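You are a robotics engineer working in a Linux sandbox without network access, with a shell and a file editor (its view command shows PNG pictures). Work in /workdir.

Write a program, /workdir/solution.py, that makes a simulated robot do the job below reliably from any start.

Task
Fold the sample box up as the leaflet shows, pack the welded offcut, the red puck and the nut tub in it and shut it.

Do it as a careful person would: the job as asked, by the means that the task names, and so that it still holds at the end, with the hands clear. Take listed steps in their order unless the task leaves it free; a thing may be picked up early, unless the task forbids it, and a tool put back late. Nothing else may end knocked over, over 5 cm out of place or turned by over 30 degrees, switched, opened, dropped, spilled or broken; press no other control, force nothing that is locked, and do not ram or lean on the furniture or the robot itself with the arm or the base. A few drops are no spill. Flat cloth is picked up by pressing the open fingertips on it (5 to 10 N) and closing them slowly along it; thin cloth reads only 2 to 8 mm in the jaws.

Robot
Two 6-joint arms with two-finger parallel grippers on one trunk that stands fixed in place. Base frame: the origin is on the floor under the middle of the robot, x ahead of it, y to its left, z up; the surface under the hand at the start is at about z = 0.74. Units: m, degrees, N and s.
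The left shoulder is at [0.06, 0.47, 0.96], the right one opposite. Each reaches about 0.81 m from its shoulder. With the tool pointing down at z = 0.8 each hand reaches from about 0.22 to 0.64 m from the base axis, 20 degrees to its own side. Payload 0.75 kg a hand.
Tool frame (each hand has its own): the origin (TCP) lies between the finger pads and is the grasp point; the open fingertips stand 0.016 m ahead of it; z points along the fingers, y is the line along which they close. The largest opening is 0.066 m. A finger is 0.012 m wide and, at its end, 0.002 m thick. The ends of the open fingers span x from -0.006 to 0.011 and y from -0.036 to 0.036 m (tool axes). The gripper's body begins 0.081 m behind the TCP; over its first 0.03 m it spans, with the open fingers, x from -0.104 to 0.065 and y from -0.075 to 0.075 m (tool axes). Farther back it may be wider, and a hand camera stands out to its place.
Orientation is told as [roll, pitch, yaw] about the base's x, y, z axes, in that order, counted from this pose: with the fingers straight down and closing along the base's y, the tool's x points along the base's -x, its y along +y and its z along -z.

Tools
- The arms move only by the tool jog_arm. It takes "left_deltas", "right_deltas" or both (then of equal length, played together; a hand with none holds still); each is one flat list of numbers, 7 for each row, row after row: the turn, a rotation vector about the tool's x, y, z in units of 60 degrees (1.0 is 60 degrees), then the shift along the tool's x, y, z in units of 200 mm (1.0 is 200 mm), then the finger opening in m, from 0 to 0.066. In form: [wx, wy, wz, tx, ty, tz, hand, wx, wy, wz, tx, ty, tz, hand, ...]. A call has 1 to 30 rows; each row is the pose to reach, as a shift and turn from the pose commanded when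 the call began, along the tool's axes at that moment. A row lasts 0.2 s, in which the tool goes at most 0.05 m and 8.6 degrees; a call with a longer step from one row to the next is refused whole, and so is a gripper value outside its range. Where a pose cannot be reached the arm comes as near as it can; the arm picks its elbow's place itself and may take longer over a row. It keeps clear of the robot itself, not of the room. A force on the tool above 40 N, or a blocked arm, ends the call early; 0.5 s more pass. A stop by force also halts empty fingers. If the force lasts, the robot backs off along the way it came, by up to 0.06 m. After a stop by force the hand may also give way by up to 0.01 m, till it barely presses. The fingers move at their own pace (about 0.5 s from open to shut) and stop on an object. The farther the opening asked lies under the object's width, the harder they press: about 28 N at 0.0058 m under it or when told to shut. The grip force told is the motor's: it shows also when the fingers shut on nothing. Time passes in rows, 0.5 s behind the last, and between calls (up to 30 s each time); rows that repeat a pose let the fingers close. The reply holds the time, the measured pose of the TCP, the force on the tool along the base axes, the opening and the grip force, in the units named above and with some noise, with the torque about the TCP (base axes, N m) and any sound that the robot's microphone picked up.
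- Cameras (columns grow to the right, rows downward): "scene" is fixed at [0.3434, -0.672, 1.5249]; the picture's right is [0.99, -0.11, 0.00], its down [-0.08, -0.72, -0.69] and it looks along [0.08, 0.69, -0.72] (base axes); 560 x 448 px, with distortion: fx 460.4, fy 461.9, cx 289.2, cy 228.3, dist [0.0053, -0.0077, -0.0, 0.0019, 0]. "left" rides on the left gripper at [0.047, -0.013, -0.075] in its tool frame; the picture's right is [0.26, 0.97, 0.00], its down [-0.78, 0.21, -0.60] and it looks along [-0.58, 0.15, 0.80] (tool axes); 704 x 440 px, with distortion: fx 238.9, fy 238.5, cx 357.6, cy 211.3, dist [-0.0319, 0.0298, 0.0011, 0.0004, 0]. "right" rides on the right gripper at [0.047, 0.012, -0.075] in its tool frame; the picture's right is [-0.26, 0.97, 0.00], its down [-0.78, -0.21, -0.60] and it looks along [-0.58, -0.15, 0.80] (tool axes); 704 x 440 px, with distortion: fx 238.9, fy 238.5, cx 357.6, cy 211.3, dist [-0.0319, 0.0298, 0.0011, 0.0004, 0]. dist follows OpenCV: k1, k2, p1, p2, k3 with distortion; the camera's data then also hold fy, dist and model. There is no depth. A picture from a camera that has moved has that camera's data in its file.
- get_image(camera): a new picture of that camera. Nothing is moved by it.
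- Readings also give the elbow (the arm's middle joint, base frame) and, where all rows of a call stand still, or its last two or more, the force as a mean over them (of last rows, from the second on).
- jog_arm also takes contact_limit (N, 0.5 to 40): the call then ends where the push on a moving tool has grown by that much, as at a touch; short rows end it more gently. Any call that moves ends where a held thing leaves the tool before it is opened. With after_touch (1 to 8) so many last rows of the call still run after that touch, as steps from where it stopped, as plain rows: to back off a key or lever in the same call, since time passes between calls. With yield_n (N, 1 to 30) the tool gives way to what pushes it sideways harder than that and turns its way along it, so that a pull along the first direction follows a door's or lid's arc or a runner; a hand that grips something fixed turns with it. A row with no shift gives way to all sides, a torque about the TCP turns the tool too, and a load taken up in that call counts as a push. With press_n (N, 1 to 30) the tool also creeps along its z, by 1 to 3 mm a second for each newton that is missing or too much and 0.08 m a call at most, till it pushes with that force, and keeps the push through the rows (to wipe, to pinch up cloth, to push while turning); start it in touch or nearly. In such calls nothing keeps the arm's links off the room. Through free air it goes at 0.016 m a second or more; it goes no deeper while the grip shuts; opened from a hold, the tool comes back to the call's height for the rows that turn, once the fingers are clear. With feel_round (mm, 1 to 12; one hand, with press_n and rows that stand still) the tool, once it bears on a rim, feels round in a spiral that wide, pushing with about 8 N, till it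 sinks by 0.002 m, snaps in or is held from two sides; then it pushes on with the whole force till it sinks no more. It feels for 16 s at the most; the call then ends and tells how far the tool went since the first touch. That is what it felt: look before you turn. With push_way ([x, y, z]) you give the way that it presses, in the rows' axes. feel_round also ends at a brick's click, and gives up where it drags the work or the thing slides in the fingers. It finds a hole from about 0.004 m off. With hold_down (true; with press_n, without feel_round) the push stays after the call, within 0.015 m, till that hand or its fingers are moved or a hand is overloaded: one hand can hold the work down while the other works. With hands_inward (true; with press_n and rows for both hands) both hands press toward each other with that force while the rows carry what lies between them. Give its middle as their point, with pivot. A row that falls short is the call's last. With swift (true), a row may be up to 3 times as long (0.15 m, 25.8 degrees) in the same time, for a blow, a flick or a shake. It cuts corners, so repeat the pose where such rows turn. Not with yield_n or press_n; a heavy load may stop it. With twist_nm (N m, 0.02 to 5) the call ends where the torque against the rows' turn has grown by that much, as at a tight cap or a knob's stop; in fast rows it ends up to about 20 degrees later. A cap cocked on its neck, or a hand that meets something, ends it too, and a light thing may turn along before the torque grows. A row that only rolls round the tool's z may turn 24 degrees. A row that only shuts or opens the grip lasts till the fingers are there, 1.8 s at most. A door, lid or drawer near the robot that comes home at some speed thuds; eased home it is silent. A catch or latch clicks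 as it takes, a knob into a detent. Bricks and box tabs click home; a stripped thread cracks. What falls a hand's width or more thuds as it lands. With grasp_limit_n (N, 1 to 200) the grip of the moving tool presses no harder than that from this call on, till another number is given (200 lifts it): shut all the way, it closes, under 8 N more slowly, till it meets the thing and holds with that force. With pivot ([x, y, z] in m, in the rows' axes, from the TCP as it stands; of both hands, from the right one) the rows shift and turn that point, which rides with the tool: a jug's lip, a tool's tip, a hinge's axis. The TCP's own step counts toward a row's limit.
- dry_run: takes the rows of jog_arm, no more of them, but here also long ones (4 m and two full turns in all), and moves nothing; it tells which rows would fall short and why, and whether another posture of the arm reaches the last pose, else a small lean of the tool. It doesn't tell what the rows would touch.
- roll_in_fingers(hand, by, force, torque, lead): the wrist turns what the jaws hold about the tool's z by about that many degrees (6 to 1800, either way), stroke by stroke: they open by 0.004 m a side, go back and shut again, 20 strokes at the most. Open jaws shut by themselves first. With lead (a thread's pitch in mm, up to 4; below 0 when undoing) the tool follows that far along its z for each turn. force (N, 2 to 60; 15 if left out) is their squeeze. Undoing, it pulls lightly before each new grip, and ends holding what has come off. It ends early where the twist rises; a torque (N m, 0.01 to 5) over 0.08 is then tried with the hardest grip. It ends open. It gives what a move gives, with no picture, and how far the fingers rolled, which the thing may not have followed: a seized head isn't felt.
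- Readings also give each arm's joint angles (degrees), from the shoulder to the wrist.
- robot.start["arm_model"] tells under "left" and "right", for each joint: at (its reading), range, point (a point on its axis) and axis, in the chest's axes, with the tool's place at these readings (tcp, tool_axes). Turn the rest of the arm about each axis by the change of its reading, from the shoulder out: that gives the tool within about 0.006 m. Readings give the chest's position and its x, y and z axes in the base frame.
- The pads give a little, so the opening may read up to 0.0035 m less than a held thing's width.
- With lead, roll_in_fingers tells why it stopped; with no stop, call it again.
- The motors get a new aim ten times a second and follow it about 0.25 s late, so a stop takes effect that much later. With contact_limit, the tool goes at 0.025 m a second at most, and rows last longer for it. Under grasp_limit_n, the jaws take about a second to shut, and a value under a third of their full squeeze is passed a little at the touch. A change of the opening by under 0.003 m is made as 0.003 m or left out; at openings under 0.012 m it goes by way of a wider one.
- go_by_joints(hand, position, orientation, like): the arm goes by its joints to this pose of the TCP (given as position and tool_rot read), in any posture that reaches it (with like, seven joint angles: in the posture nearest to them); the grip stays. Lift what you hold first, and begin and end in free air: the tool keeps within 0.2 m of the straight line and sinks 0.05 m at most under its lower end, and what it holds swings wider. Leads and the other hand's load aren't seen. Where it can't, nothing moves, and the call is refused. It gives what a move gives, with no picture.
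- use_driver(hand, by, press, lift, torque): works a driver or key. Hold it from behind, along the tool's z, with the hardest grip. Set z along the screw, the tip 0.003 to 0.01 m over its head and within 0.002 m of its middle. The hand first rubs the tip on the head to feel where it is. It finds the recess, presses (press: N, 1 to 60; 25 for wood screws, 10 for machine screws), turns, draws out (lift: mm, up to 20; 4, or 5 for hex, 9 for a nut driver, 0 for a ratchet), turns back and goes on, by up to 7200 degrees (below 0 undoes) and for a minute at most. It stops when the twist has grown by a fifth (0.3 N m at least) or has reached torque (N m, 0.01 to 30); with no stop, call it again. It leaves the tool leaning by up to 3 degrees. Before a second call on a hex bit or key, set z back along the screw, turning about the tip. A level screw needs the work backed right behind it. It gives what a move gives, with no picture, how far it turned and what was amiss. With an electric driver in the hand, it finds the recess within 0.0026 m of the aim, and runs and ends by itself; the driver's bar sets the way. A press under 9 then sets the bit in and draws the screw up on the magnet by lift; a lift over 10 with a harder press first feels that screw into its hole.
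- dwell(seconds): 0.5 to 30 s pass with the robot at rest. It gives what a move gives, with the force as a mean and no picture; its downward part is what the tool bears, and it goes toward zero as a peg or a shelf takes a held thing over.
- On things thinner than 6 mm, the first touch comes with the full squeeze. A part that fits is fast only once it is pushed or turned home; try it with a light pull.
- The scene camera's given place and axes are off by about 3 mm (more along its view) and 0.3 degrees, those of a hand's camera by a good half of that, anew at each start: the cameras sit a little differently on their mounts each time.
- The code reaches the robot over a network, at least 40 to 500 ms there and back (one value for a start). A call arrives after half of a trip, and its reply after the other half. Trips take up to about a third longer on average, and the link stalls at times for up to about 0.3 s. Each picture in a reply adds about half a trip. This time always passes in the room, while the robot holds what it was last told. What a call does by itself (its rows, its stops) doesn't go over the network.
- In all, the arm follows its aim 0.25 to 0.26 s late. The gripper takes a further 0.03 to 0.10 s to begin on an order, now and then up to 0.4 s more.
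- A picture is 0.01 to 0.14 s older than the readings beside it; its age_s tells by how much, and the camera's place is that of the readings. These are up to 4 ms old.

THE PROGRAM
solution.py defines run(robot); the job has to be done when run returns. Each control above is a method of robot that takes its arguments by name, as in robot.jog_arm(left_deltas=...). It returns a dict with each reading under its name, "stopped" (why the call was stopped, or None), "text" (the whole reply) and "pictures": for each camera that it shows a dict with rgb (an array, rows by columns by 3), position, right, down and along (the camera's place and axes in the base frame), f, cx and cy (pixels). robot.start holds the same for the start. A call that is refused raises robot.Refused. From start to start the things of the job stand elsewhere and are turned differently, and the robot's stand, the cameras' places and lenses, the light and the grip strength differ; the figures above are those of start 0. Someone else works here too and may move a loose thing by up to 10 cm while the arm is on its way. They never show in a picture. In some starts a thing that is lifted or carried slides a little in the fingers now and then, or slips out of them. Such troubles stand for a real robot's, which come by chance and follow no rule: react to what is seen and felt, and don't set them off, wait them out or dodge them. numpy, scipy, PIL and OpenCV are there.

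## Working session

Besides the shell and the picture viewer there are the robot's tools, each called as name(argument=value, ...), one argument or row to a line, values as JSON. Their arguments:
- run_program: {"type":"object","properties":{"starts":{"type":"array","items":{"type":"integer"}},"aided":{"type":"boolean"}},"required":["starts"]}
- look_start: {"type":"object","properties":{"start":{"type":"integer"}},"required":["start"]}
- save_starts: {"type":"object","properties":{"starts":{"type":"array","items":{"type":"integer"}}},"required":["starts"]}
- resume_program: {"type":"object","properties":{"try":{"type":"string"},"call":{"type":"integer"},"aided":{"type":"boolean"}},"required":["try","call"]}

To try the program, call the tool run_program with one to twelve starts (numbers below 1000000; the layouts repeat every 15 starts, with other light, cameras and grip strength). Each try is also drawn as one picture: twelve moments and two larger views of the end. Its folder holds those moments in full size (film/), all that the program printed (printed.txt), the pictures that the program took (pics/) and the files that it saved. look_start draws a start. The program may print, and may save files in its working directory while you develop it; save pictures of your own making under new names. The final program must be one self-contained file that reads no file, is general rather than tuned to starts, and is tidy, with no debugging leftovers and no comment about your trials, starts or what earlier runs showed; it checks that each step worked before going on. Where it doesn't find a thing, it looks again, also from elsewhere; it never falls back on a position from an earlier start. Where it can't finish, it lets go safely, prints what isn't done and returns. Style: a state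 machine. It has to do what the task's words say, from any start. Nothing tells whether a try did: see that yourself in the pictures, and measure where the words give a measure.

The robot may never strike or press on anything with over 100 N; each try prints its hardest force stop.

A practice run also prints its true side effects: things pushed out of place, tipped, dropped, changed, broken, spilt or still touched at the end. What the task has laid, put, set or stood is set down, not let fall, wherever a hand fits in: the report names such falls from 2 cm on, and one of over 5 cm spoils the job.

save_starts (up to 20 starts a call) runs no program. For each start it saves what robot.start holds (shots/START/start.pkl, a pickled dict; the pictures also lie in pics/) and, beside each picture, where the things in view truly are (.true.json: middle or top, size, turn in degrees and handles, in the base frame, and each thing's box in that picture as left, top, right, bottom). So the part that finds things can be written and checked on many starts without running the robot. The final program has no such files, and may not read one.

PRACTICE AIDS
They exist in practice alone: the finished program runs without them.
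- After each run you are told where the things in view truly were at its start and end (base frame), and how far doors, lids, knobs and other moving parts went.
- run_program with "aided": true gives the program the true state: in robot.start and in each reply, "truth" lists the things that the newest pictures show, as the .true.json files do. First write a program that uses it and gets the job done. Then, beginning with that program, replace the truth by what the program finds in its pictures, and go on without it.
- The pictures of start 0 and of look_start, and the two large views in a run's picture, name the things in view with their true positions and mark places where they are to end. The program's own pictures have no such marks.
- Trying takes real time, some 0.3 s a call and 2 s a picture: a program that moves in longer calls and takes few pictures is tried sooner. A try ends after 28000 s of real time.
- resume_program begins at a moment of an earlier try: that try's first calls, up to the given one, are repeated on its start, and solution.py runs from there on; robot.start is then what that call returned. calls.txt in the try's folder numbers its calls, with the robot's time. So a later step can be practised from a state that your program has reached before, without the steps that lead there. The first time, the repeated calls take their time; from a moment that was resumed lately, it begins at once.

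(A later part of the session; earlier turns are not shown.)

View /workdir/v/end084.png

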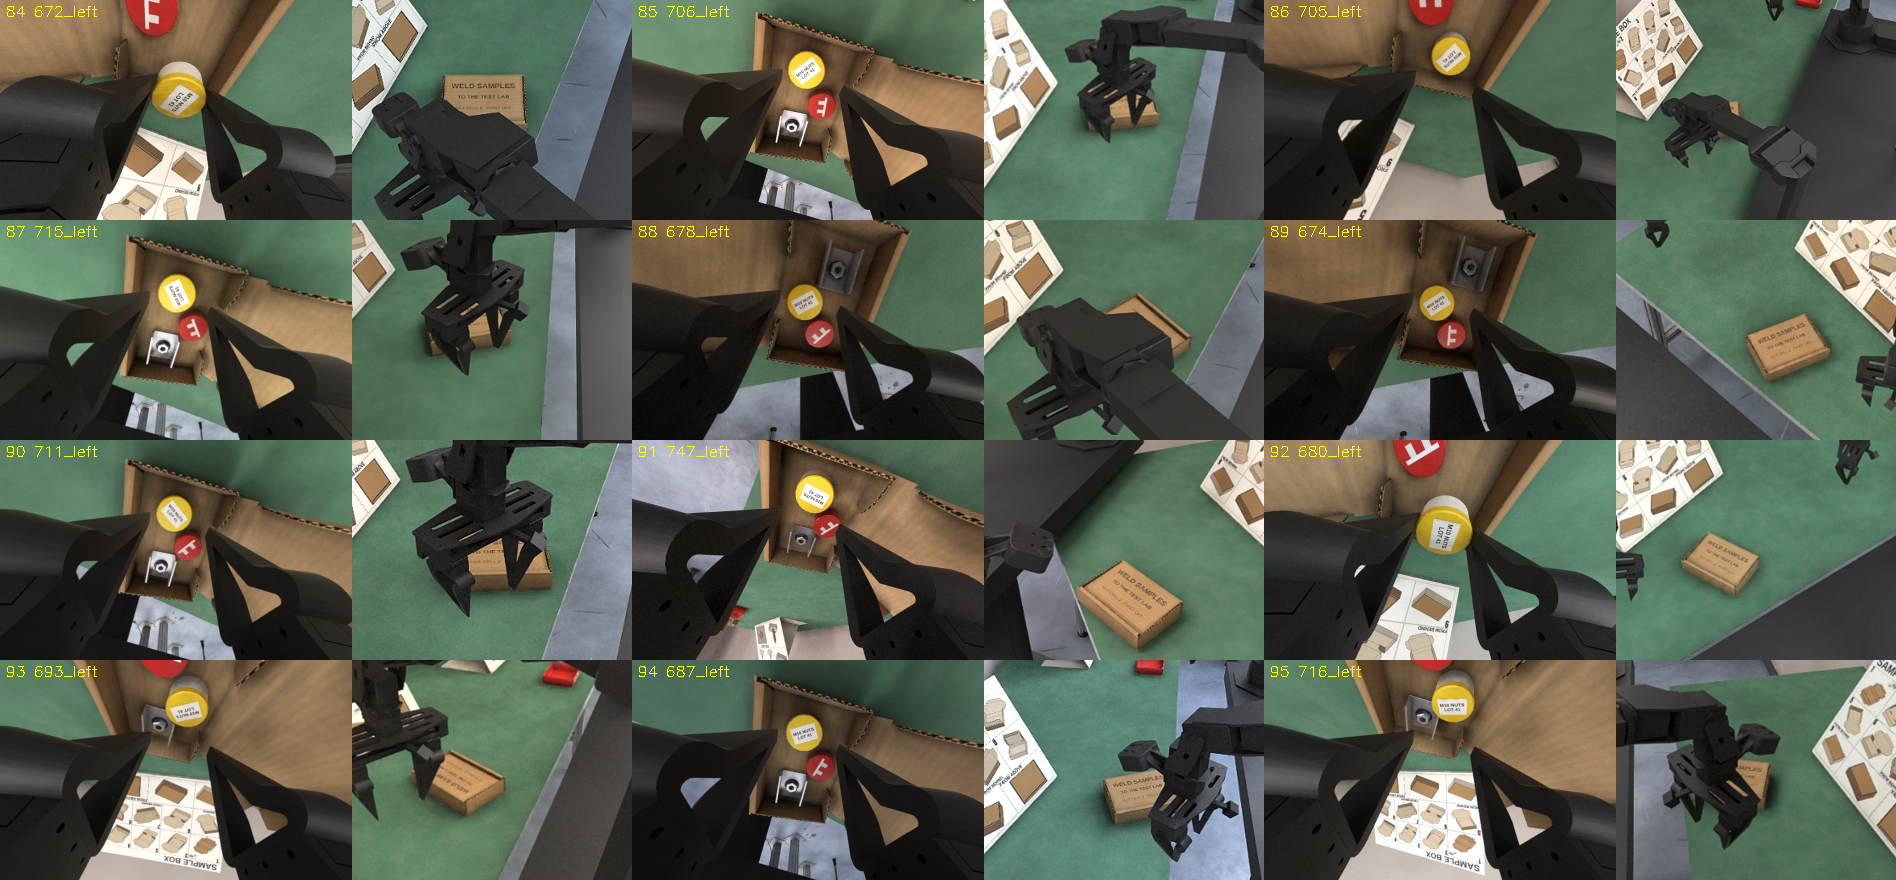

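```bash
cd /workdir; sed -n 1,440p solution.py
```

```text
"""Folds the roll-end sample box as its leaflet shows, packs the offcut, the puck and the nut tub, and shuts the lid.

The box is tracked as a hinged model that is fitted to the cameras' pictures, together with the errors of the
arms' readings. `Job`, at the end of the file, is the state machine.
"""
import contextlib
import itertools
import re

import cv2
import numpy as np
from scipy.ndimage import map_coordinates
from scipy.optimize import least_squares
from scipy.spatial.distance import cdist
from scipy.spatial.transform import Rotation

# Lengths are in millimetres, angles in degrees and forces in newtons throughout.

HANDS = ('left', 'right')
X, Y, Z = np.eye(3)
TABLE = 740.0


def other(hand):
    return 'left' if hand == 'right' else 'right'


def vec(*v):
    return np.array(v, float)


def unit(v):
    return np.asarray(v, float) / np.linalg.norm(v)


def rot(v):
    """Rotation matrix of a rotation vector."""
    return cv2.Rodrigues(np.radians(np.asarray(v, float)))[0]


def rotvec(R):
    return Rotation.from_matrix(R).as_rotvec(degrees=True)


def sin(a):
    return np.sin(np.radians(a))


def cos(a):
    return np.cos(np.radians(a))


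def atan2(y, x):
    return np.degrees(np.arctan2(y, x))


def acos(c):
    return np.degrees(np.arccos(np.clip(c, -1, 1)))


def wrap(a):
    return (a + 180) % 360 - 180


def orthonormal(M):
    u, _, vt = np.linalg.svd(np.asarray(M, float))
    return u @ vt


def frame(z, y):
    """Tool axes with the fingers along z, closing as nearly along y as can be."""
    z = unit(z)
    y = unit(y - z * (z @ y))
    return np.c_[np.cross(y, z), y, z]


# ---------------------------------------------------------------- arm kinematics

SHOULDER = {'left': vec(60, 470, 960), 'right': vec(60, -470, 960)}
JOINT_SIGN = {'left': -1.0, 'right': 1.0}
UPPER_ARM, ELBOW_BEND, FOREARM, WRIST_TO_TCP = np.hypot(300, 60), atan2(60, 300), 300.0, 199.7
FLANGE = np.array([[0, 0, 1.0], [0, 1, 0], [-1, 0, 0]])
FINGERS_DOWN = np.diag([-1.0, 1.0, -1.0])
JOINT_RANGE = np.array([[-175, 175], [-104, 70], [2, 178], [-175, 175], [-105, 126], [-175, 175]])
EASY_RANGE = np.array([[-160, 160], [-96, 66], [6, 170], [-145, 145], [8, 118], [-162, 162]])
DEGREE_WORTH = vec(2, 1.5, 1.5, 2, 2, 2)                             # what a degree to a joint's limit counts in mm of room
JOINT_STIFFNESS = 1000 * np.radians(vec(48, 280, 280, 78, 40, 10))   # N mm a degree


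def forward(hand, q):
    """TCP, tool axes, and the Jacobian (shift and turn of the TCP for a degree of each joint)."""
    s = JOINT_SIGN[hand]
    waist = rot(Z * s * q[0])
    elbow = SHOULDER[hand] + waist @ rot(Y * (q[1] + ELBOW_BEND)) @ Z * UPPER_ARM
    forearm = waist @ rot(Y * (q[1] + q[2] - 90))
    wrist = elbow + forearm @ X * FOREARM
    rolled = forearm @ rot(X * s * q[3])
    R = rolled @ rot(Y * q[4]) @ rot(X * s * q[5]) @ FLANGE
    p = wrist + WRIST_TO_TCP * R[:, 2]
    axes = np.array([s * Z, waist @ Y, waist @ Y, s * forearm @ X, rolled @ Y, s * R[:, 2]])
    arms = p - np.array([SHOULDER[hand], SHOULDER[hand], elbow, wrist, wrist, wrist])
    return p, R, np.r_[np.radians(np.cross(axes, arms)).T, axes.T]


def inverse(hand, p, R, near=None):
    s = JOINT_SIGN[hand]
    w = p - WRIST_TO_TCP * R[:, 2] - SHOULDER[hand]
    d = np.linalg.norm(w)
    waist = atan2(w[1], w[0])
    shoulder = atan2(np.hypot(w[0], w[1]), w[2]) - ELBOW_BEND \
        - acos((UPPER_ARM ** 2 + d * d - FOREARM ** 2) / (2 * UPPER_ARM * d))
    elbow = acos((d * d - UPPER_ARM ** 2 - FOREARM ** 2) / (2 * UPPER_ARM * FOREARM)) + ELBOW_BEND
    M = (rot(Z * waist) @ rot(Y * (shoulder + elbow - 90))).T @ R @ FLANGE.T
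    q = vec(s * waist, shoulder, elbow, s * atan2(M[1, 0], -M[2, 0]), acos(M[0, 0]), s * atan2(M[0, 1], M[0, 2]))
    flipped = np.r_[q[:3], wrap(q[3] + 180), -q[4], wrap(q[5] + 180)]
    return flipped if near is not None and abs(flipped - near).sum() < abs(q - near).sum() else q


def stretch(hand, p, R):
    """Distance from the shoulder to the wrist."""
    return np.linalg.norm(p - WRIST_TO_TCP * R[:, 2] - SHOULDER[hand])


def servo_lag(q):
    """How far each joint rests from its command: a sag, and half the width of its friction band."""
    reach = UPPER_ARM * sin(q[1] + ELBOW_BEND) + FOREARM * sin(q[1] + q[2])
    lowering, raising = 0.22, 1.65 + (reach - 380) * 0.005
    return vec(0, (raising + lowering) / 2, 0.42, 0, 0.1, 0), vec(0.08, (raising - lowering) / 2, 0.55, 0.2, 0.25, 0.15)


# ---------------------------------------------------------------- the box

CARD = 3.0


class Panel:
    """A piece of the blank. Box axes: from the middle of the base, y toward the lid, z up from the table."""

    def __init__(self, parent, pivot, axis, outline):
        self.parent, self.axis = parent, np.asarray(axis, float)
        self.pivot = vec(*pivot, CARD / 2)
        self.outline = np.array(outline, float)


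def whole(half):
    return half + [(-x, y) for x, y in half[::-1]]


def lay_out_blank():
    panels = {
        'base': Panel(None, (0, 0), Z, whole([(84, -59.2), (84, 59)])),
        'front': Panel('base', (0, -59.2), -X, whole([(84, -59.2), (85.5, -64), (85.5, -96.4)])),
        'top': Panel('front', (0, -96.4), -X, whole([(81.2, -96.4), (81.2, -103.1)])),
        'inner': Panel('top', (0, -103.1), -X, whole([(81.2, -103.1), (78.4, -138), (63, -138), (61.6, -141),
                                                      (30, -141), (28.6, -138)])),
        'back': Panel('base', (0, 59), X, whole([(84, 59), (84, 96)])),
        'lid': Panel('back', (0, 96), X, whole([(79.7, 96), (79.7, 204)])),
        'flap': Panel('lid', (0, 204), X, whole([(74.5, 204), (63.3, 232.7)])),
    }
    for s in (1, -1):
        def mirrored(points):
            return [(s * x, y) for x, y in points]
        panels['side', s] = Panel('base', (84 * s, 0), -s * Y, mirrored([(84, -56.2), (120.9, -56.2), (120.9, 56.2), (84, 56.2)]))
        panels['front ear', s] = Panel(('side', s), (0, -55.7), -X, mirrored([(87, -56.2), (87, -103), (109, -103), (119, -83), (119, -56.2)]))
        panels['back ear', s] = Panel(('side', s), (0, 55.7), X, mirrored([(87, 56.2), (87, 100.1), (109, 100.1), (119, 80.2), (119, 56.2)]))
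        panels['wing', s] = Panel('lid', (79.5 * s, 0), -s * Y, mirrored([(79.7, 197.5), (108.4, 186.5), (108.4, 134.6), (102.8, 122.9), (96.9, 113.7),
                                                                          (91.2, 107.7), (85.2, 103.8), (79.7, 102.7)]))
    return panels


PANELS = lay_out_blank()
NAMES = list(PANELS)
HINGES = NAMES[1:]


def chain(name):
    return [] if name == 'base' else chain(PANELS[name].parent) + [name]


MOVED_BY = {name: [number for number, panel in enumerate(NAMES) if name in chain(panel)] for name in HINGES}


def place_panels(angles, origin=np.zeros(3), axes=np.eye(3)):
    """Rotation and shift that take each panel from the flat blank to its place."""
    placed = {'base': (axes, origin)}
    for name in HINGES:
        panel = PANELS[name]
        R, t = placed[panel.parent]
        turn = rot(panel.axis * angles.get(name, 0.0))
        placed[name] = (R @ turn, t + R @ (panel.pivot - turn @ panel.pivot))
    return placed


def inside(outline, points):
    a, b = outline, np.roll(outline, -1, 0)
    x, y = points[:, :1], points[:, 1:2]
    crossing = a[:, 0] + (y - a[:, 1]) * (b[:, 0] - a[:, 0]) / (b[:, 1] - a[:, 1] + 1e-12)
    return (((a[:, 1] > y) != (b[:, 1] > y)) & (x < crossing)).sum(1) % 2 == 1


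def sample_edges(step=4.0):
    """Points along the panels' edges: panel number, place on the blank, and outward normal."""
    rows = []
    for number, panel in enumerate(PANELS.values()):
        for a, b in zip(panel.outline, np.roll(panel.outline, -1, 0)):
            length = np.linalg.norm(b - a)
            if length < 8:
                continue
            normal = vec(b[1] - a[1], a[0] - b[0]) / length
            if inside(panel.outline, ((a + b) / 2 + normal)[None])[0]:
                normal = -normal
            for share in np.linspace(2.5 / length, 1 - 2.5 / length, max(2, int(length / step))):
                rows.append((number, *(a + (b - a) * share), CARD / 2, *normal, 0))
    rows = np.array(rows)
    return rows[:, 0].astype(int), rows[:, 1:4], rows[:, 4:7]


EDGE_PANEL, EDGE_POINT, EDGE_NORMAL = sample_edges()


def cast(placed, eye, targets):
    """For each ray from the eye to a target and each panel: at what share of the way the ray meets it (inf if never)."""
    hits = np.full((len(targets), len(NAMES)), np.inf)
    for number, name in enumerate(NAMES):
        R, t = placed[name]
        start = (eye - t) @ R
        ways = (targets - eye) @ R
        for level in (CARD, 0.0) if start[2] < CARD / 2 else (0.0, CARD):
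            share = (level - start[2]) / (ways[:, 2] + 1e-12)
            met = (share > 0) & inside(PANELS[name].outline, start[:2] + share[:, None] * ways[:, :2])
            hits[met, number] = share[met]
    return hits


# ---------------------------------------------------------------- cameras

MOUNT = {
    'left': (vec(47, -12.5, -75), orthonormal([[0.2574, -0.7752, -0.5769], [0.9663, 0.2064, 0.1537], [0, -0.597, 0.8022]])),
    'right': (vec(47, 12.5, -75), orthonormal([[-0.2554, -0.7753, -0.5777], [0.9668, -0.2052, -0.152], [0, -0.5973, 0.802]])),
}
TIP = vec(3.5, 0, 16.4)   # middle of the closed fingertips, in tool axes


class View:
    """A picture, with the lens and the place of its camera; for a hand's camera, also the hand and its joints' readings."""

    def __init__(self, picture, gain=1, hand=None, q=None):
        self.rgb, self.hand, self.q = np.float32(gain) * picture['rgb'], hand, q
        self.eye = 1000 * np.array(picture['position'], float)
        self.axes = orthonormal(np.array([picture['right'], picture['down'], picture['along']]).T)
        self.told = self.eye, self.axes
        self.K = np.array([[picture['f'], 0, picture['cx']], [0, picture.get('fy', picture['f']), picture['cy']], [0, 0, 1.0]])
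        self.dist = np.array(picture.get('dist', np.zeros(5)), float)

    def project(self, points):
        c = (points - self.eye) @ self.axes
        depth = np.maximum(c[..., 2], 0.1)
        x, y = c[..., 0] / depth, c[..., 1] / depth
        k1, k2, p1, p2, k3 = self.dist
        r2 = np.minimum(x * x + y * y, 6)
        gain = 1 + r2 * (k1 + r2 * (k2 + r2 * k3))
        u = x * gain + 2 * p1 * x * y + p2 * (r2 + 2 * x * x)
        v = y * gain + p1 * (r2 + 2 * y * y) + 2 * p2 * x * y
        return np.stack([self.K[0, 0] * u + self.K[0, 2], self.K[1, 1] * v + self.K[1, 2]], -1)

    def rays(self, pixels):
        flat = cv2.undistortPointsIter(np.asarray(pixels, float).reshape(-1, 1, 2), self.K, self.dist, None, None, (3, 30, 1e-9))
        return np.c_[flat.reshape(-1, 2), np.ones(len(flat))] @ self.axes.T

    def on_level(self, pixels, z):
        rays = self.rays(pixels)
        return self.eye + rays * ((z - self.eye[2]) / rays[:, 2])[:, None]

    def colours(self, pixels):
        at = [pixels[..., 1], pixels[..., 0]]
        return np.stack([map_coordinates(self.rgb[..., k], at, order=1) for k in range(3)], -1)

    def normals(self, points, along, outward):
        """Pixels of points on edges, and the edges' outward normals in the picture."""
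        pixels = self.project(points)
        tangent = self.project(points + 0.1 * along) - pixels
        normal = np.c_[tangent[:, 1], -tangent[:, 0]] / (np.linalg.norm(tangent, axis=1)[:, None] + 1e-9)
        return pixels, normal * np.sign(((self.project(points + 0.1 * outward) - pixels) * normal).sum(1))[:, None]

    def find_steps(self, pixels, normals, reach, accept, least=7):
        """How far along each normal the nearest step in colour lies that `accept` allows, of at least some strength (nan if none)."""
        half = 5
        offsets = np.arange(-np.ceil(reach.max()) - half / 2, np.ceil(reach.max()) + half / 2 + 0.1, 0.5)
        across = np.c_[normals[:, 1], -normals[:, 0]][:, None]
        line = pixels[:, None] + offsets[None, :, None] * normals[:, None]
        colour = sum(self.colours(line + k * across) for k in (-1, 0, 1)) / 3
        within, beyond = colour[:, :-2 * half], colour[:, 2 * half:]
        middle = offsets[half:-half]
        strength = np.linalg.norm(colour[:, half + 2:2 - half] - colour[:, half - 2:-half - 2], axis=-1)
        peak = np.zeros(strength.shape, bool)
        peak[:, 1:-1] = (strength[:, 1:-1] >= strength[:, :-2]) & (strength[:, 1:-1] >= strength[:, 2:])
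        allowed = peak & accept(within, beyond) & (abs(middle) <= reach[:, None]) & (strength > least)
        score = np.where(allowed, np.minimum(strength, 40) * (1.3 - abs(middle) / reach[:, None]), 0)
        best, rows = np.clip(score.argmax(1), 1, len(middle) - 2), np.arange(len(pixels))
        a, b, c = (strength[rows, best + k] for k in (-1, 0, 1))
        found = middle[best] + 0.25 * (a - c) / np.minimum(a - 2 * b + c, -1e-6)
        return np.where(score.max(1) > 0, found, np.nan)


def is_dark(c):
    return c.max(-1) < 62


def is_card(c):
    r, g, b = np.moveaxis(c, -1, 0)
    return (r > 1.05 * g) & (r < 1.5 * g) & (b < 0.9 * g) & (b > 0.45 * g) & (r > 55)


def is_green(c):
    r, g, b = np.moveaxis(c, -1, 0)
    return (g > 1.17 * r) & (g > b) & (g > 30)


def is_red(c):
    r, g, b = np.moveaxis(c, -1, 0)
    return (r > 1.3 * b) & (r + 1.2 * b > 2.5 * g) & (r > 55)


def is_yellow(c):
    r, g, b = np.moveaxis(c, -1, 0)
    return (b < 0.53 * g) & (r > 0.9 * g) & (r < 1.7 * g - 0.9 * b) & (g > 70)


def is_colourless(c):
    return ~(is_green(c) | is_card(c) | is_red(c) | is_yellow(c))


def is_gripper(c):
    return is_dark(c) & is_colourless(c)


def white_balance(picture):
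    """The gains for red, green and blue that give the table its usual colour in a camera's pictures."""
    c = cv2.blur(np.asarray(picture['rgb'], np.float32), (5, 5))
    table = c[(c[..., 1] > 1.08 * c[..., 0]) & (c[..., 1] > c[..., 2]) & (c[..., 1] > 40)]
    return np.clip(vec(87.5, 125, 99.5) / np.median(table, 0), 0.7, 1.5) if len(table) > 10000 else np.ones(3)


def finger_lines(opening):
    """Points, directions and outward sides of the edges that the hand's camera sees of its fingers."""
    rows = []
    for s in (1, -1):
        gap = opening / 2
        rows += [(x, s * gap, 16.5, *X, *Z) for x in np.linspace(0, 7, 8)]
        rows += [(-1.35 - 0.359 * d, s * (gap + 0.098 * d), 16.56 - d, 0.359, -0.098 * s, 1, *-X) for d in np.linspace(3, 42, 14)]
        rows += [(8.23 + 0.213 * d, s * (gap + 2.76 + 0.395 * d), 16.56 - d, 0.213, 0.395 * s, -1, *X) for d in np.linspace(3, 25, 12)]
    rows = np.array(rows)
    return rows[:, :3], rows[:, 3:6], rows[:, 6:]


def calibrate_mount(hand, picture, opening):
    """Where the camera sits on the hand, told by the outline of the open fingers."""
    view = View(picture, white_balance(picture))
    points, along, outward = finger_lines(opening)

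    def seat(x):
        view.eye, view.axes = MOUNT[hand][0] + x[:3], rot(x[3:]) @ MOUNT[hand][1]

    x = np.zeros(6)
    for reach, scale in ((11, 3), (4, 1), (2, 0.3)):
        seat(x)
        pixels, normals = view.normals(points, along, outward)
        steps = view.find_steps(pixels, normals, np.full(len(points), reach),
                                lambda a, b: (a.max(-1) < 80) & (b.max(-1) > a.max(-1) + 25))
        seen = np.isfinite(steps)

        def misfit(x):
            seat(x)
            return np.r_[(((view.project(points) - pixels) * normals).sum(1) - steps)[seen], 0.2 * x[:3], 3 * x[3:]]
        x = least_squares(misfit, x, loss='soft_l1', f_scale=scale).x
    seat(x)
    return view.eye, view.axes


# ---------------------------------------------------------------- what is known of the box and the arms

POSE, PLACE, ANGLES = slice(0, 6), [0, 1, 5], slice(6, 6 + len(HINGES))
ARM = {'left': slice(21, 30), 'right': slice(30, 39)}
SCENE, JITTER, STATE_SIZE = slice(39, 45), slice(45, 51), 51
CARD_ON_CARD = 16   # the least step in colour that is an edge between two pieces of card, and not their grain
SLOT = {name: ANGLES.start + k for k, name in enumerate(HINGES)}


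class Belief:
    """Gaussian estimate of the box's pose, its hinge angles, the arms' joint offsets and the scene camera's seat."""

    def __init__(self):
        self.x = np.zeros(STATE_SIZE)
        self.x[2] = TABLE
        spread = np.full(STATE_SIZE, 0.02)
        spread[SCENE] = [4, 4, 4, 0.35, 0.35, 0.35]
        for hand in HANDS:
            spread[ARM[hand]] = [0.8, 0.8, 0.8, 2, 1.5, 2.5, 3, 3, 3]
        self.cov = np.diag(spread ** 2)
        self.mount = dict(MOUNT)
        self.locked = ()   # the creases that cannot move any more

    def copy(self):
        twin = Belief()
        twin.adopt(self)
        return twin

    def adopt(self, source):
        self.x, self.cov, self.mount, self.locked = source.x.copy(), source.cov.copy(), source.mount, source.locked

    def at(self, place):
        """A copy with the box lying at a place (x, y, heading)."""
        twin = self.copy()
        twin.x[PLACE] = place
        return twin

    def reset(self, index, value, spread):
        index = np.arange(STATE_SIZE)[index]
        self.x[index], self.cov[index], self.cov[:, index] = value, 0, 0
        self.cov[index, index] = np.square(spread)

    def loosen(self, shift, turn):
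        """Allow for the box having slid on the table."""
        self.cov[PLACE, PLACE] += vec(shift, shift, turn) ** 2

    def doubt(self, spread, names=HINGES):
        """Allow for creases having given way."""
        slots = [SLOT[name] for name in names if name not in self.locked]
        self.cov[slots, slots] += spread ** 2

    def expect(self, name, angle, spread):
        if name not in self.locked:
            self.reset(SLOT[name], angle, spread)

    def angle(self, name):
        return self.x[SLOT[name]]

    def way_to(self, place):
        return vec(*(place[:2] - self.x[:2]), wrap(place[2] - self.x[5]))
```

```bash
cd /workdir; sed -n 441,872p solution.py
```

```text
    @property
    def angles(self):
        return dict(zip(HINGES, self.x[ANGLES]))

    @property
    def origin(self):
        return self.x[:3].copy()

    @property
    def axes(self):
        return rot(vec(self.x[3], self.x[4], 0)) @ rot(Z * self.x[5])

    def to_world(self, point):
        return self.origin + np.asarray(point, float) @ self.axes.T

    def to_box(self, point):
        return (point - self.origin) @ self.axes

    def placed(self):
        return place_panels(self.angles, self.origin, self.axes)

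    def tool(self, hand, q):
        offsets = self.x[ARM[hand]]
        p, R, jacobian = forward(hand, q + offsets[:6])
        return p + offsets[6:], R, jacobian

    def joints(self, hand, p, R, near=None):
        offsets = self.x[ARM[hand]]
        return inverse(hand, p - offsets[6:], R, near) - offsets[:6]

    def seat(self, view):
        """Put the view's camera where the estimate has it. Returns how it shifts and turns with the state."""
        change = np.zeros((6, STATE_SIZE))
        if not view.hand:
            view.eye, view.axes = view.told[0] + self.x[SCENE][:3], rot(self.x[SCENE][3:]) @ view.told[1]
            change[:, SCENE] = np.eye(6)
            return change
        p, R, jacobian = self.tool(view.hand, view.q)
        arm = R @ self.mount[view.hand][0]
        view.eye, view.axes = p + arm + self.x[JITTER][:3], rot(self.x[JITTER][3:]) @ R @ self.mount[view.hand][1]
        jacobian[:3] += np.radians(np.cross(jacobian[3:].T, arm)).T
        change[:, ARM[view.hand]] = np.c_[jacobian, np.eye(6)[:, :3]]
        change[:, JITTER] = np.eye(6)
        return change

    def edges(self, view, camera_change):
        """The box's edges that the view should show: pixels, normals, their change with the state, and whether card lies behind."""
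        placed = self.placed()
        R = np.array([placed[name][0] for name in NAMES])[EDGE_PANEL]
        t = np.array([placed[name][1] for name in NAMES])[EDGE_PANEL]
        points = np.einsum('nij,nj->ni', R, EDGE_POINT) + t
        outward, up = np.einsum('nij,nj->ni', R, EDGE_NORMAL), R[:, :, 2]
        along = np.cross(up, outward)
        _, normals = view.normals(points, along, outward)
        lean = ((view.project(points + up) - view.project(points)) * normals).sum(1)
        points = points + up * np.sign(lean)[:, None] * CARD / 2
        pixels = view.project(points)
        gradient = np.stack([((view.project(points + 0.05 * e) - pixels) * normals).sum(1) / 0.05 for e in np.eye(3)], 1)
        scale = np.linalg.norm(gradient, axis=1) + 1e-9
        height, width = view.rgb.shape[:2]
        shown = (pixels.min(1) > 5) & (pixels[:, 0] < width - 6) & (pixels[:, 1] < height - 6) \
            & ((points - view.eye) @ view.axes[:, 2] > 25)
        sideways = gradient / scale[:, None] ** 2
        distance = np.linalg.norm(points - view.eye, axis=1)
        shown &= (1 - cast(placed, view.eye, points + 0.5 * sideways).min(1)) * distance < 2.5
        behind = np.minimum(cast(placed, view.eye, points + 1.5 * sideways).min(1), cast(placed, view.eye, points + 4 * sideways).min(1))
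        on_card = np.isfinite(behind)
        shown &= ~on_card | ((behind - 1) * distance > 5)

        def turning(pivot):
            return np.radians(np.cross(points - pivot, gradient))
        change = -np.c_[gradient, turning(view.eye)] @ camera_change
        change[:, POSE] += np.c_[gradient, turning(self.origin)]
        for name in HINGES:
            R, t = placed[name]
            change[:, SLOT[name]] = np.isin(EDGE_PANEL, MOVED_BY[name]) * (turning(R @ PANELS[name].pivot + t) @ (R @ PANELS[name].axis))
        return np.nonzero(shown)[0], pixels[shown], normals[shown], change[shown], on_card[shown]

    def absorb(self, view):
        """Fit the estimate to the edges in a view. Returns the panel numbers of the edge points that fit,
        of those that were found or surely should have been, and of all that nothing hides."""
        self.reset(JITTER, 0, [0.4, 0.4, 0.4, 0.06, 0.06, 0.06])
        prior, information = self.x.copy(), np.linalg.inv(self.cov)
        for limit, tolerance in ((30, 6), (18, 3), (10, 1.5), (5, 0.8), (3, 0.5), (2, 0.4)):
            index, pixels, normals, change, on_card = self.edges(view, self.seat(view))
            if len(index) < 8:
                self.x = prior
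                return [np.zeros(0, int)] * 3
            reach = np.clip(3 * np.sqrt(((change @ self.cov) * change).sum(1)), 2, limit)
            steps = view.find_steps(pixels, normals, reach, lambda a, b: is_card(a) & np.where(
                on_card[:, None], is_card(b), ~is_card(b) & (is_green(b) | ~is_dark(b))), np.where(on_card, CARD_ON_CARD, 7)[:, None])
            seen = np.isfinite(steps)
            H, steps, noise = change[seen], steps[seen], np.where(on_card[seen], 2.5, 1.0) * (0.6 + tolerance)
            update = np.zeros(STATE_SIZE)
            for easing in (3, 1.5, 1, 1):
                weight = 1 / (1 + ((steps - H @ update) / (tolerance * easing)) ** 2) / noise ** 2
                total = information + H.T @ (weight[:, None] * H)
                update = np.linalg.solve(total, H.T @ (weight * steps) + information @ (prior - self.x))
            self.x += update
        self.cov = np.linalg.inv(total)
        self.seat(view)
        seen[seen] = abs(steps - H @ update) < 1
        within = view.colours(pixels - 3 * normals)
        hidden = is_colourless(within) | (within.max(-1) < 45) | is_gripper(view.colours(pixels + 2.5 * normals))
        return [EDGE_PANEL[index[chosen]] for chosen in (seen, seen | ~(hidden | on_card), seen | ~hidden)]

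    def absorb_all(self, views, name=None):
        """Fit the estimate to some views. Returns those three counts of edge points: of all panels, or of those that a crease moves."""
        panels = MOVED_BY.get(name, range(len(NAMES)))
        return np.sum([[np.isin(found, panels).sum() for found in self.absorb(view)] for view in views], 0)

    def try_angles(self, views, angles):
        """Fit a copy to some views, starting from the angles of a crease and maybe of those beyond it.
        Returns how well the views bear that out, the share of the edge points that fit, and the copy."""
        trial = self.copy()
        for name, angle in angles.items():
            trial.expect(name, angle, 7)
        fitting, sought, shown = trial.absorb_all(views, next(iter(angles)))
        return fitting - 0.55 * (shown - fitting), (fitting - 5) / (sought + 1), trial

    def guess(self, views, name, angles):
        """Expect a crease near the one of some angles that the views bear out best."""
        self.expect(name, max(angles, key=lambda angle: self.try_angles(views, {name: angle})[0]), 7)


# ---------------------------------------------------------------- moving the arms

OPEN = 66.0
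MOST_LEAD = vec(3, 0.7, 0.7, 1.5, 1.5, 1)


class Trouble(Exception):
    """A move or a step did not go as planned."""


class Aim:
    """What a hand is to do: its TCP, tool axes, finger opening, and the force that it puts on something with a finger."""

    def __init__(self, p, R, opening, push=(0, 0, 0), finger=0):
        self.p, self.R, self.opening, self.push, self.finger = np.asarray(p, float), R, opening, np.asarray(push, float), finger

    @staticmethod
    def tip(point, R, opening, finger=0, push=(0, 0, 0)):
        """With the end of one finger (+1 or -1), or the middle between both (0), at a point."""
        return Aim(point - R @ (TIP + Y * finger * opening / 2), R, opening, push, finger)

    def fingertip(self, finger=0):
        return self.p + self.R @ (TIP + Y * finger * self.opening / 2)

    def but(self, shift=(0, 0, 0), opening=None, push=None):
        return Aim(self.p + shift, self.R, self.opening if opening is None else opening, self.push if push is None else push, self.finger)

    def lowest_tip(self):
        slope = self.R[2, 1] * self.opening
        return self.fingertip(-np.sign(slope) * (abs(slope) > 0.5))

    def toward(self, goal, share):
        def mix(a, b):
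            return a + (b - a) * share
        return Aim(mix(self.p, goal.p), self.R @ rot(share * rotvec(self.R.T @ goal.R)),
                   mix(self.opening, goal.opening), mix(self.push, goal.push), goal.finger)


class Arm:
    def __init__(self, hand, reply):
        self.hand = hand
        self.read(reply)
        self.wanted = self.q.copy()                    # joint readings aimed at
        self.sent = self.q - servo_lag(self.q)[0]      # joint angles of the last command
        self.way = np.zeros(6)                         # which way each joint last went
        self.aimed_opening, self.push = min(self.opening, OPEN), np.zeros(3)
        self.resting = self.q.copy()                   # `wanted`, without the part that makes the push
        self.lead = np.zeros(6)                        # added to the command to overcome a load

    def read(self, reply):
        hand = self.hand
        R = Rotation.from_euler('xyz', reply[hand + '_tool_rot'], degrees=True).as_matrix() @ FINGERS_DOWN
        self.q = inverse(hand, 1000 * np.array(reply[hand + '_position']), R, np.delete(reply[hand + '_joint angles'], 2))
        self.opening, self.grip = 1000 * reply[hand + '_opening'], reply[hand + '_grasp_force']
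        self.force = np.array(reply[hand + '_force'])

    def command(self, belief, aim):
        """The joint angles and the opening to command for an aim, led so as to make up for the joints' sag and friction."""
        self.resting = q = belief.joints(self.hand, aim.p, aim.R, self.resting)
        load = np.r_[aim.push / np.radians(1), np.cross(aim.fingertip(aim.finger) - aim.p, aim.push)]
        q = q + forward(self.hand, q)[2].T @ load / JOINT_STIFFNESS
        self.way = np.clip(self.way + (q - self.wanted) / 0.15, -1, 1)
        sag, band = servo_lag(q)
        self.wanted, self.sent = q, q + self.lead - sag + band * self.way * max(0, 1 - np.linalg.norm(aim.push) / 14)
        self.aimed_opening, self.push = aim.opening, aim.push
        return np.r_[self.sent, aim.opening]

    def settle(self):
        """In free air the readings tell where the command really lies."""
        sag, band = servo_lag(self.q)
        middle = self.q - sag
        self.sent = np.where(abs(self.way) > 0.99, middle + band * self.way,
                             np.clip(self.sent, middle - 1.3 * band, middle + 1.3 * band))
        self.wanted = self.q.copy()

    def lean_in(self, gain=0.9):
        """Lead the command by what a load has held the joints back."""
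        self.lead = np.clip(self.lead + gain * (self.resting - self.q), -MOST_LEAD, MOST_LEAD)

    def halt(self, overloaded):
        self.sent, self.wanted, self.resting = self.q.copy(), self.q.copy(), self.q.copy()
        self.way, self.push, self.lead = np.zeros(6), np.zeros(3), self.lead * (not overloaded)


def way_between(hand, a, b, step, turn):
    """How many rows a hand needs from one aim to another, and its aim at each share of the way.
    Where the forearm has to roll far, the tool turns as the joints take it."""
    first, last = inverse(hand, a.p, a.R), inverse(hand, b.p, b.R)
    angle = np.linalg.norm(rotvec(a.R.T @ b.R))

    def aim_at(share):
        aim = a.toward(b, share)
        if max(abs(last - first)[[3, 5]]) > 40:
            aim.R = forward(hand, first + (last - first) * share)[1] if share < 1 else b.R
        return aim if share == 1 else within_reach(hand, aim)
    return max(np.linalg.norm(b.p - a.p) / step, angle / turn, abs(last - first).max() / 12, np.linalg.norm(b.push - a.push) / 4), aim_at


def rows_needed(hand, a, b):
    """How many rows jog_arm needs from one command to another."""
    (p, R, _), (next_p, next_R, _) = forward(hand, a[:6]), forward(hand, b[:6])
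    return max(np.linalg.norm(next_p - p) / 44, np.linalg.norm(rotvec(R.T @ next_R)) / 7.8, abs(b - a)[:6].max() / 16)


def jog_rows(hand, commands):
    """The rows that take a hand from the first of some commands through the others."""
    start, axes, _ = forward(hand, commands[0][:6])
    rows = []
    for command in commands[1:]:
        p, R, _ = forward(hand, command[:6])
        rows += [*rotvec(axes.T @ R) / 60, *(p - start) @ axes / 200, np.clip(command[6], 0, OPEN) / 1000]
    return [float(value) for value in rows]


def shares(count):
    count = max(1, int(np.ceil(count - 1e-6)))
    return np.arange(1, count + 1) / count


class Body:
    """The robot: moves its hands to aims given in true places, and keeps the belief up to date with its pictures."""

    def __init__(self, robot):
        self.robot = robot
        self.arms = {hand: Arm(hand, robot.start) for hand in HANDS}
        self.gains = {camera: white_balance(picture) for camera, picture in robot.start['pictures'].items()}
        self.belief = Belief()
        self.clicks = 0

    def call(self, control, **arguments):
        reply = getattr(self.robot, control)(**arguments)
        self.clicks += str(reply.get('heard')).count('click')
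        if 'left_position' in reply:
            for arm in self.arms.values():
                arm.read(reply)
        return reply

    def aim(self, hand):
        arm = self.arms[hand]
        return Aim(*self.belief.tool(hand, arm.resting)[:2], arm.aimed_opening, arm.push)

    def actual(self, hand):
        arm = self.arms[hand]
        return Aim(*self.belief.tool(hand, arm.q)[:2], arm.opening)

    def move(self, paths, step=25.0, turn=6.0, stay=0, free=False, **options):
        """Take each hand through its list of aims (of equal length), at most `step` mm and `turn` degrees a row.
        Work on the card is taken up again after a stop; a stop in free air is trouble."""
        present = {hand: self.aim(hand) for hand in HANDS}
        at_work = 'contact_limit' not in options and (not free or any(present[hand].push.any() for hand in paths))
        rows = self.rows_through([dict(zip(paths, aims)) for aims in zip(*paths.values())], step, turn)
        self.vet(rows)
        for hand in paths:
            self.arms[hand].lead *= not free
        for chances in (2, 1, 0):
            done, stop = self.play(rows + rows[-1:] * stay, options)
            if not stop:
                break
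            if not (chances and at_work):
                raise Trouble(stop)
            rows = self.rows_through([{**present, **row} for row in rows[done:] or rows[-1:]], step, turn)
        for hand in paths if free else ():
            self.arms[hand].settle()

    def rows_through(self, stations, step, turn):
        stations, rows = [{hand: self.aim(hand) for hand in stations[0]}, *stations], []
        for before, after in zip(stations, stations[1:]):
            counts, ways = zip(*(way_between(hand, before[hand], after[hand], step, turn) for hand in after))
            rows += [{hand: way(share) for hand, way in zip(after, ways)} for share in shares(max(counts))]
        return rows

    def vet(self, rows):
        """Make sure that the hands can reach some rows of aims, and that the arms do not run into each other."""
        present = {hand: self.aim(hand) for hand in HANDS}
        least = min(gap_between_arms(present), 0) - 4
        for row in rows:
            for hand, aim in row.items():
                if not reachable(hand, aim):
                    raise Trouble(f'the {hand} hand cannot reach {aim.p.round()}')
            if gap_between_arms({**present, **row}) < least:
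                raise Trouble('the arms would meet')

    def play(self, rows, options):
        """Send rows of aims to the robot. Returns how many of them were done, and why it stopped, if it did."""
        hands = list(rows[0])
        commands, numbers = [np.array([np.r_[self.arms[hand].sent, self.arms[hand].aimed_opening] for hand in hands])], [0]
        for number, row in enumerate(rows):
            last, new = commands[-1], np.array([self.arms[hand].command(self.belief, row[hand]) for hand in hands])
            for share in shares(max(map(rows_needed, hands, last, new))):
                commands.append(last + (new - last) * share)
                numbers.append(number)
        for first in range(0, len(commands) - 1, 30):
            batch = np.array(commands[first:first + 31])
            stop = self.jog({hand: jog_rows(hand, batch[:, k]) for k, hand in enumerate(hands)}, options)
            if stop:
                told = re.search(r'in row (\d+)', stop)
                return numbers[first + min(int(told[1]) if told else 1, len(batch) - 1)], stop
        return len(rows), None

    def jog(self, rows, options):
        """Returns why the robot stopped the move, if it did; both arms then rest where they are."""
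        try:
            reply = self.call('jog_arm', **{hand + '_deltas': deltas for hand, deltas in rows.items()}, **options)
            fault = 'an arm fell short' if not reply['stopped'] and any('out of reach' in key for key in reply) else None
        except self.robot.Refused as refusal:
            fault = str(refusal)
        for hand in rows if fault else HANDS if reply['stopped'] else ():
            self.arms[hand].halt(bool(fault) or 'force' in reply['stopped'])
        if fault:
            raise Trouble(fault)
        return reply['stopped']

    def miss(self, hand):
        return np.linalg.norm(self.actual(hand).p - self.aim(hand).p)

    def reach(self, goals, within=1.5, **options):
        """Move through free air, and correct until the hands are there."""
        for _ in range(3):
            self.move({hand: [goal] for hand, goal in goals.items()}, free=True, **options)
            goals = {hand: goal for hand, goal in goals.items() if self.miss(hand) > within}
            if not goals:
                break

    def shove(self, paths, **options):
        """Move against a light load, and make up for how far the hands were held back."""
        self.move(paths, **options)
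        for hand in paths:
            self.arms[hand].lean_in()

    def view(self, camera):
        picture = self.call('get_image', camera=camera)['pictures'][camera]
        view = View(picture, self.gains[camera], *((camera, self.arms[camera].q) if camera in HANDS else ()))
        self.belief.seat(view)
        return view


def within_reach(hand, aim):
    """The aim, drawn toward the shoulder if it lies too far from it."""
    excess = stretch(hand, aim.p, aim.R) - 594
    return aim.but(unit(SHOULDER[hand] - (aim.p - WRIST_TO_TCP * aim.R[:, 2])) * excess) if excess > 0 else aim


def reachable(hand, aim, margin=0.0):
    q = inverse(hand, aim.p, aim.R)
    return stretch(hand, aim.p, aim.R) < 600 - margin \
        and bool(((q > JOINT_RANGE[:, 0] + 2 + margin / 2) & (q < JOINT_RANGE[:, 1] - 2 - margin / 2)).all())


# ---------------------------------------------------------------- room for the hands

FINGER_SPHERES = np.array([(x, s * y, z, r) for x, y, z, r in (
    (-1.5, 4.3, 4, 4), (6.5, 4.3, 4, 4), (-4.5, 7.7, -10, 6), (7.5, 7.7, -10, 6), (-8, 13, -30, 9.5), (8, 13, -30, 9.5), (0, 21, -57, 19))
    for s in (1, -1)])
BODY_SPHERES = np.array([(0, y, -97, 22) for y in (-55, -28, 0, 28, 55)]
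                        + [(-84, 0, -104, 29), (-48, 0, -115, 24), (48, 0, -86, 24), (0, 0, -135, 36), (0, 0, -170, 36), (0, 0, -200, 40)], float)
HAND_SPHERES = np.r_[FINGER_SPHERES, BODY_SPHERES]
JAW_SIDE = np.r_[np.sign(FINGER_SPHERES[:, 1]), np.zeros(len(BODY_SPHERES))]
FOREARM_SHARES = np.linspace(0.16, 1, 6)
RADII = np.r_[HAND_SPHERES[:, 3], np.full(len(FOREARM_SHARES), 40)]
GAP_WORTH = np.where(RADII < 10, 4, 2)   # the fingers are placed more surely than the wrist


def arm_spheres(hand, aim):
    """The gripper without the last of its fingertips, the wrist and the forearm, as rows of centre and radius."""
    centres = aim.p + (HAND_SPHERES[:, :3] + np.outer(JAW_SIDE, Y) * aim.opening / 2) @ aim.R.T
    wrist = aim.p - WRIST_TO_TCP * aim.R[:, 2]
    span, way = np.linalg.norm(wrist - SHOULDER[hand]), unit(wrist - SHOULDER[hand])
    bend = acos((UPPER_ARM ** 2 + span ** 2 - FOREARM ** 2) / (2 * UPPER_ARM * span))
    elbow = SHOULDER[hand] + UPPER_ARM * (way * cos(bend) + unit(Z - way * way[2]) * sin(bend))
    return np.c_[np.r_[centres, wrist + np.outer(FOREARM_SHARES, elbow - wrist)], RADII]


def gap_between_arms(aims):
    return gap_between(*(arm_spheres(hand, aims[hand]) for hand in HANDS))


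def gaps(spheres, others):
    return (cdist(spheres[:, :3], others[:, :3]) - others[:, 3]).min(1, initial=np.inf) - spheres[:, 3]


def gap_between(spheres, others):
    return gaps(spheres, others).min()


def freedom(hand, aim, obstacles):
    """The least of the margins, in mm, that an aim leaves to the arm's limits, the table, the robot's plate and obstacles."""
    margin = 590 - stretch(hand, aim.p, aim.R)
    if margin <= 0:
        return margin
    q = inverse(hand, aim.p, aim.R)
    spheres = arm_spheres(hand, aim)
    centres, radii = spheres[:, :3], spheres[:, 3]
    to_plate = np.hypot(np.maximum(centres[:, 0] - 177, 0), np.maximum(centres[:, 2] - 830, 0)) - radii
    return min(margin, (DEGREE_WORTH * np.minimum(q - EASY_RANGE[:, 0], EASY_RANGE[:, 1] - q)).min(), to_plate.min() - 18,
               3 * ((centres[:, 2] - radii)[12:].min() - TABLE - 6), (GAP_WORTH * gaps(spheres, obstacles)).min())


def tool_axes(across, lean=0.0, roll=0.0, flip=1):
    """Fingers that close along the level direction `across`, with the wrist first leaned along
    Z x across by `lean` and then rolled toward `across` by `roll`. Finger `flip` is on the side of `across`."""
    along = np.cross(Z, across)
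    return rot(along * roll) @ frame(-Z * cos(lean) - along * sin(lean), flip * across)


def touch(point, R, opening, finger=0, push=(0, 0, 0), normal=Z):
    """The aim that brings the foremost corner of a fingertip to a point of a surface with that normal."""
    corners = np.array([(x, y * s, 0) for x in (-4.8, 4.8) for y in (0, 2.6) for s in ([finger] if finger else [1, -1])]) @ R.T
```

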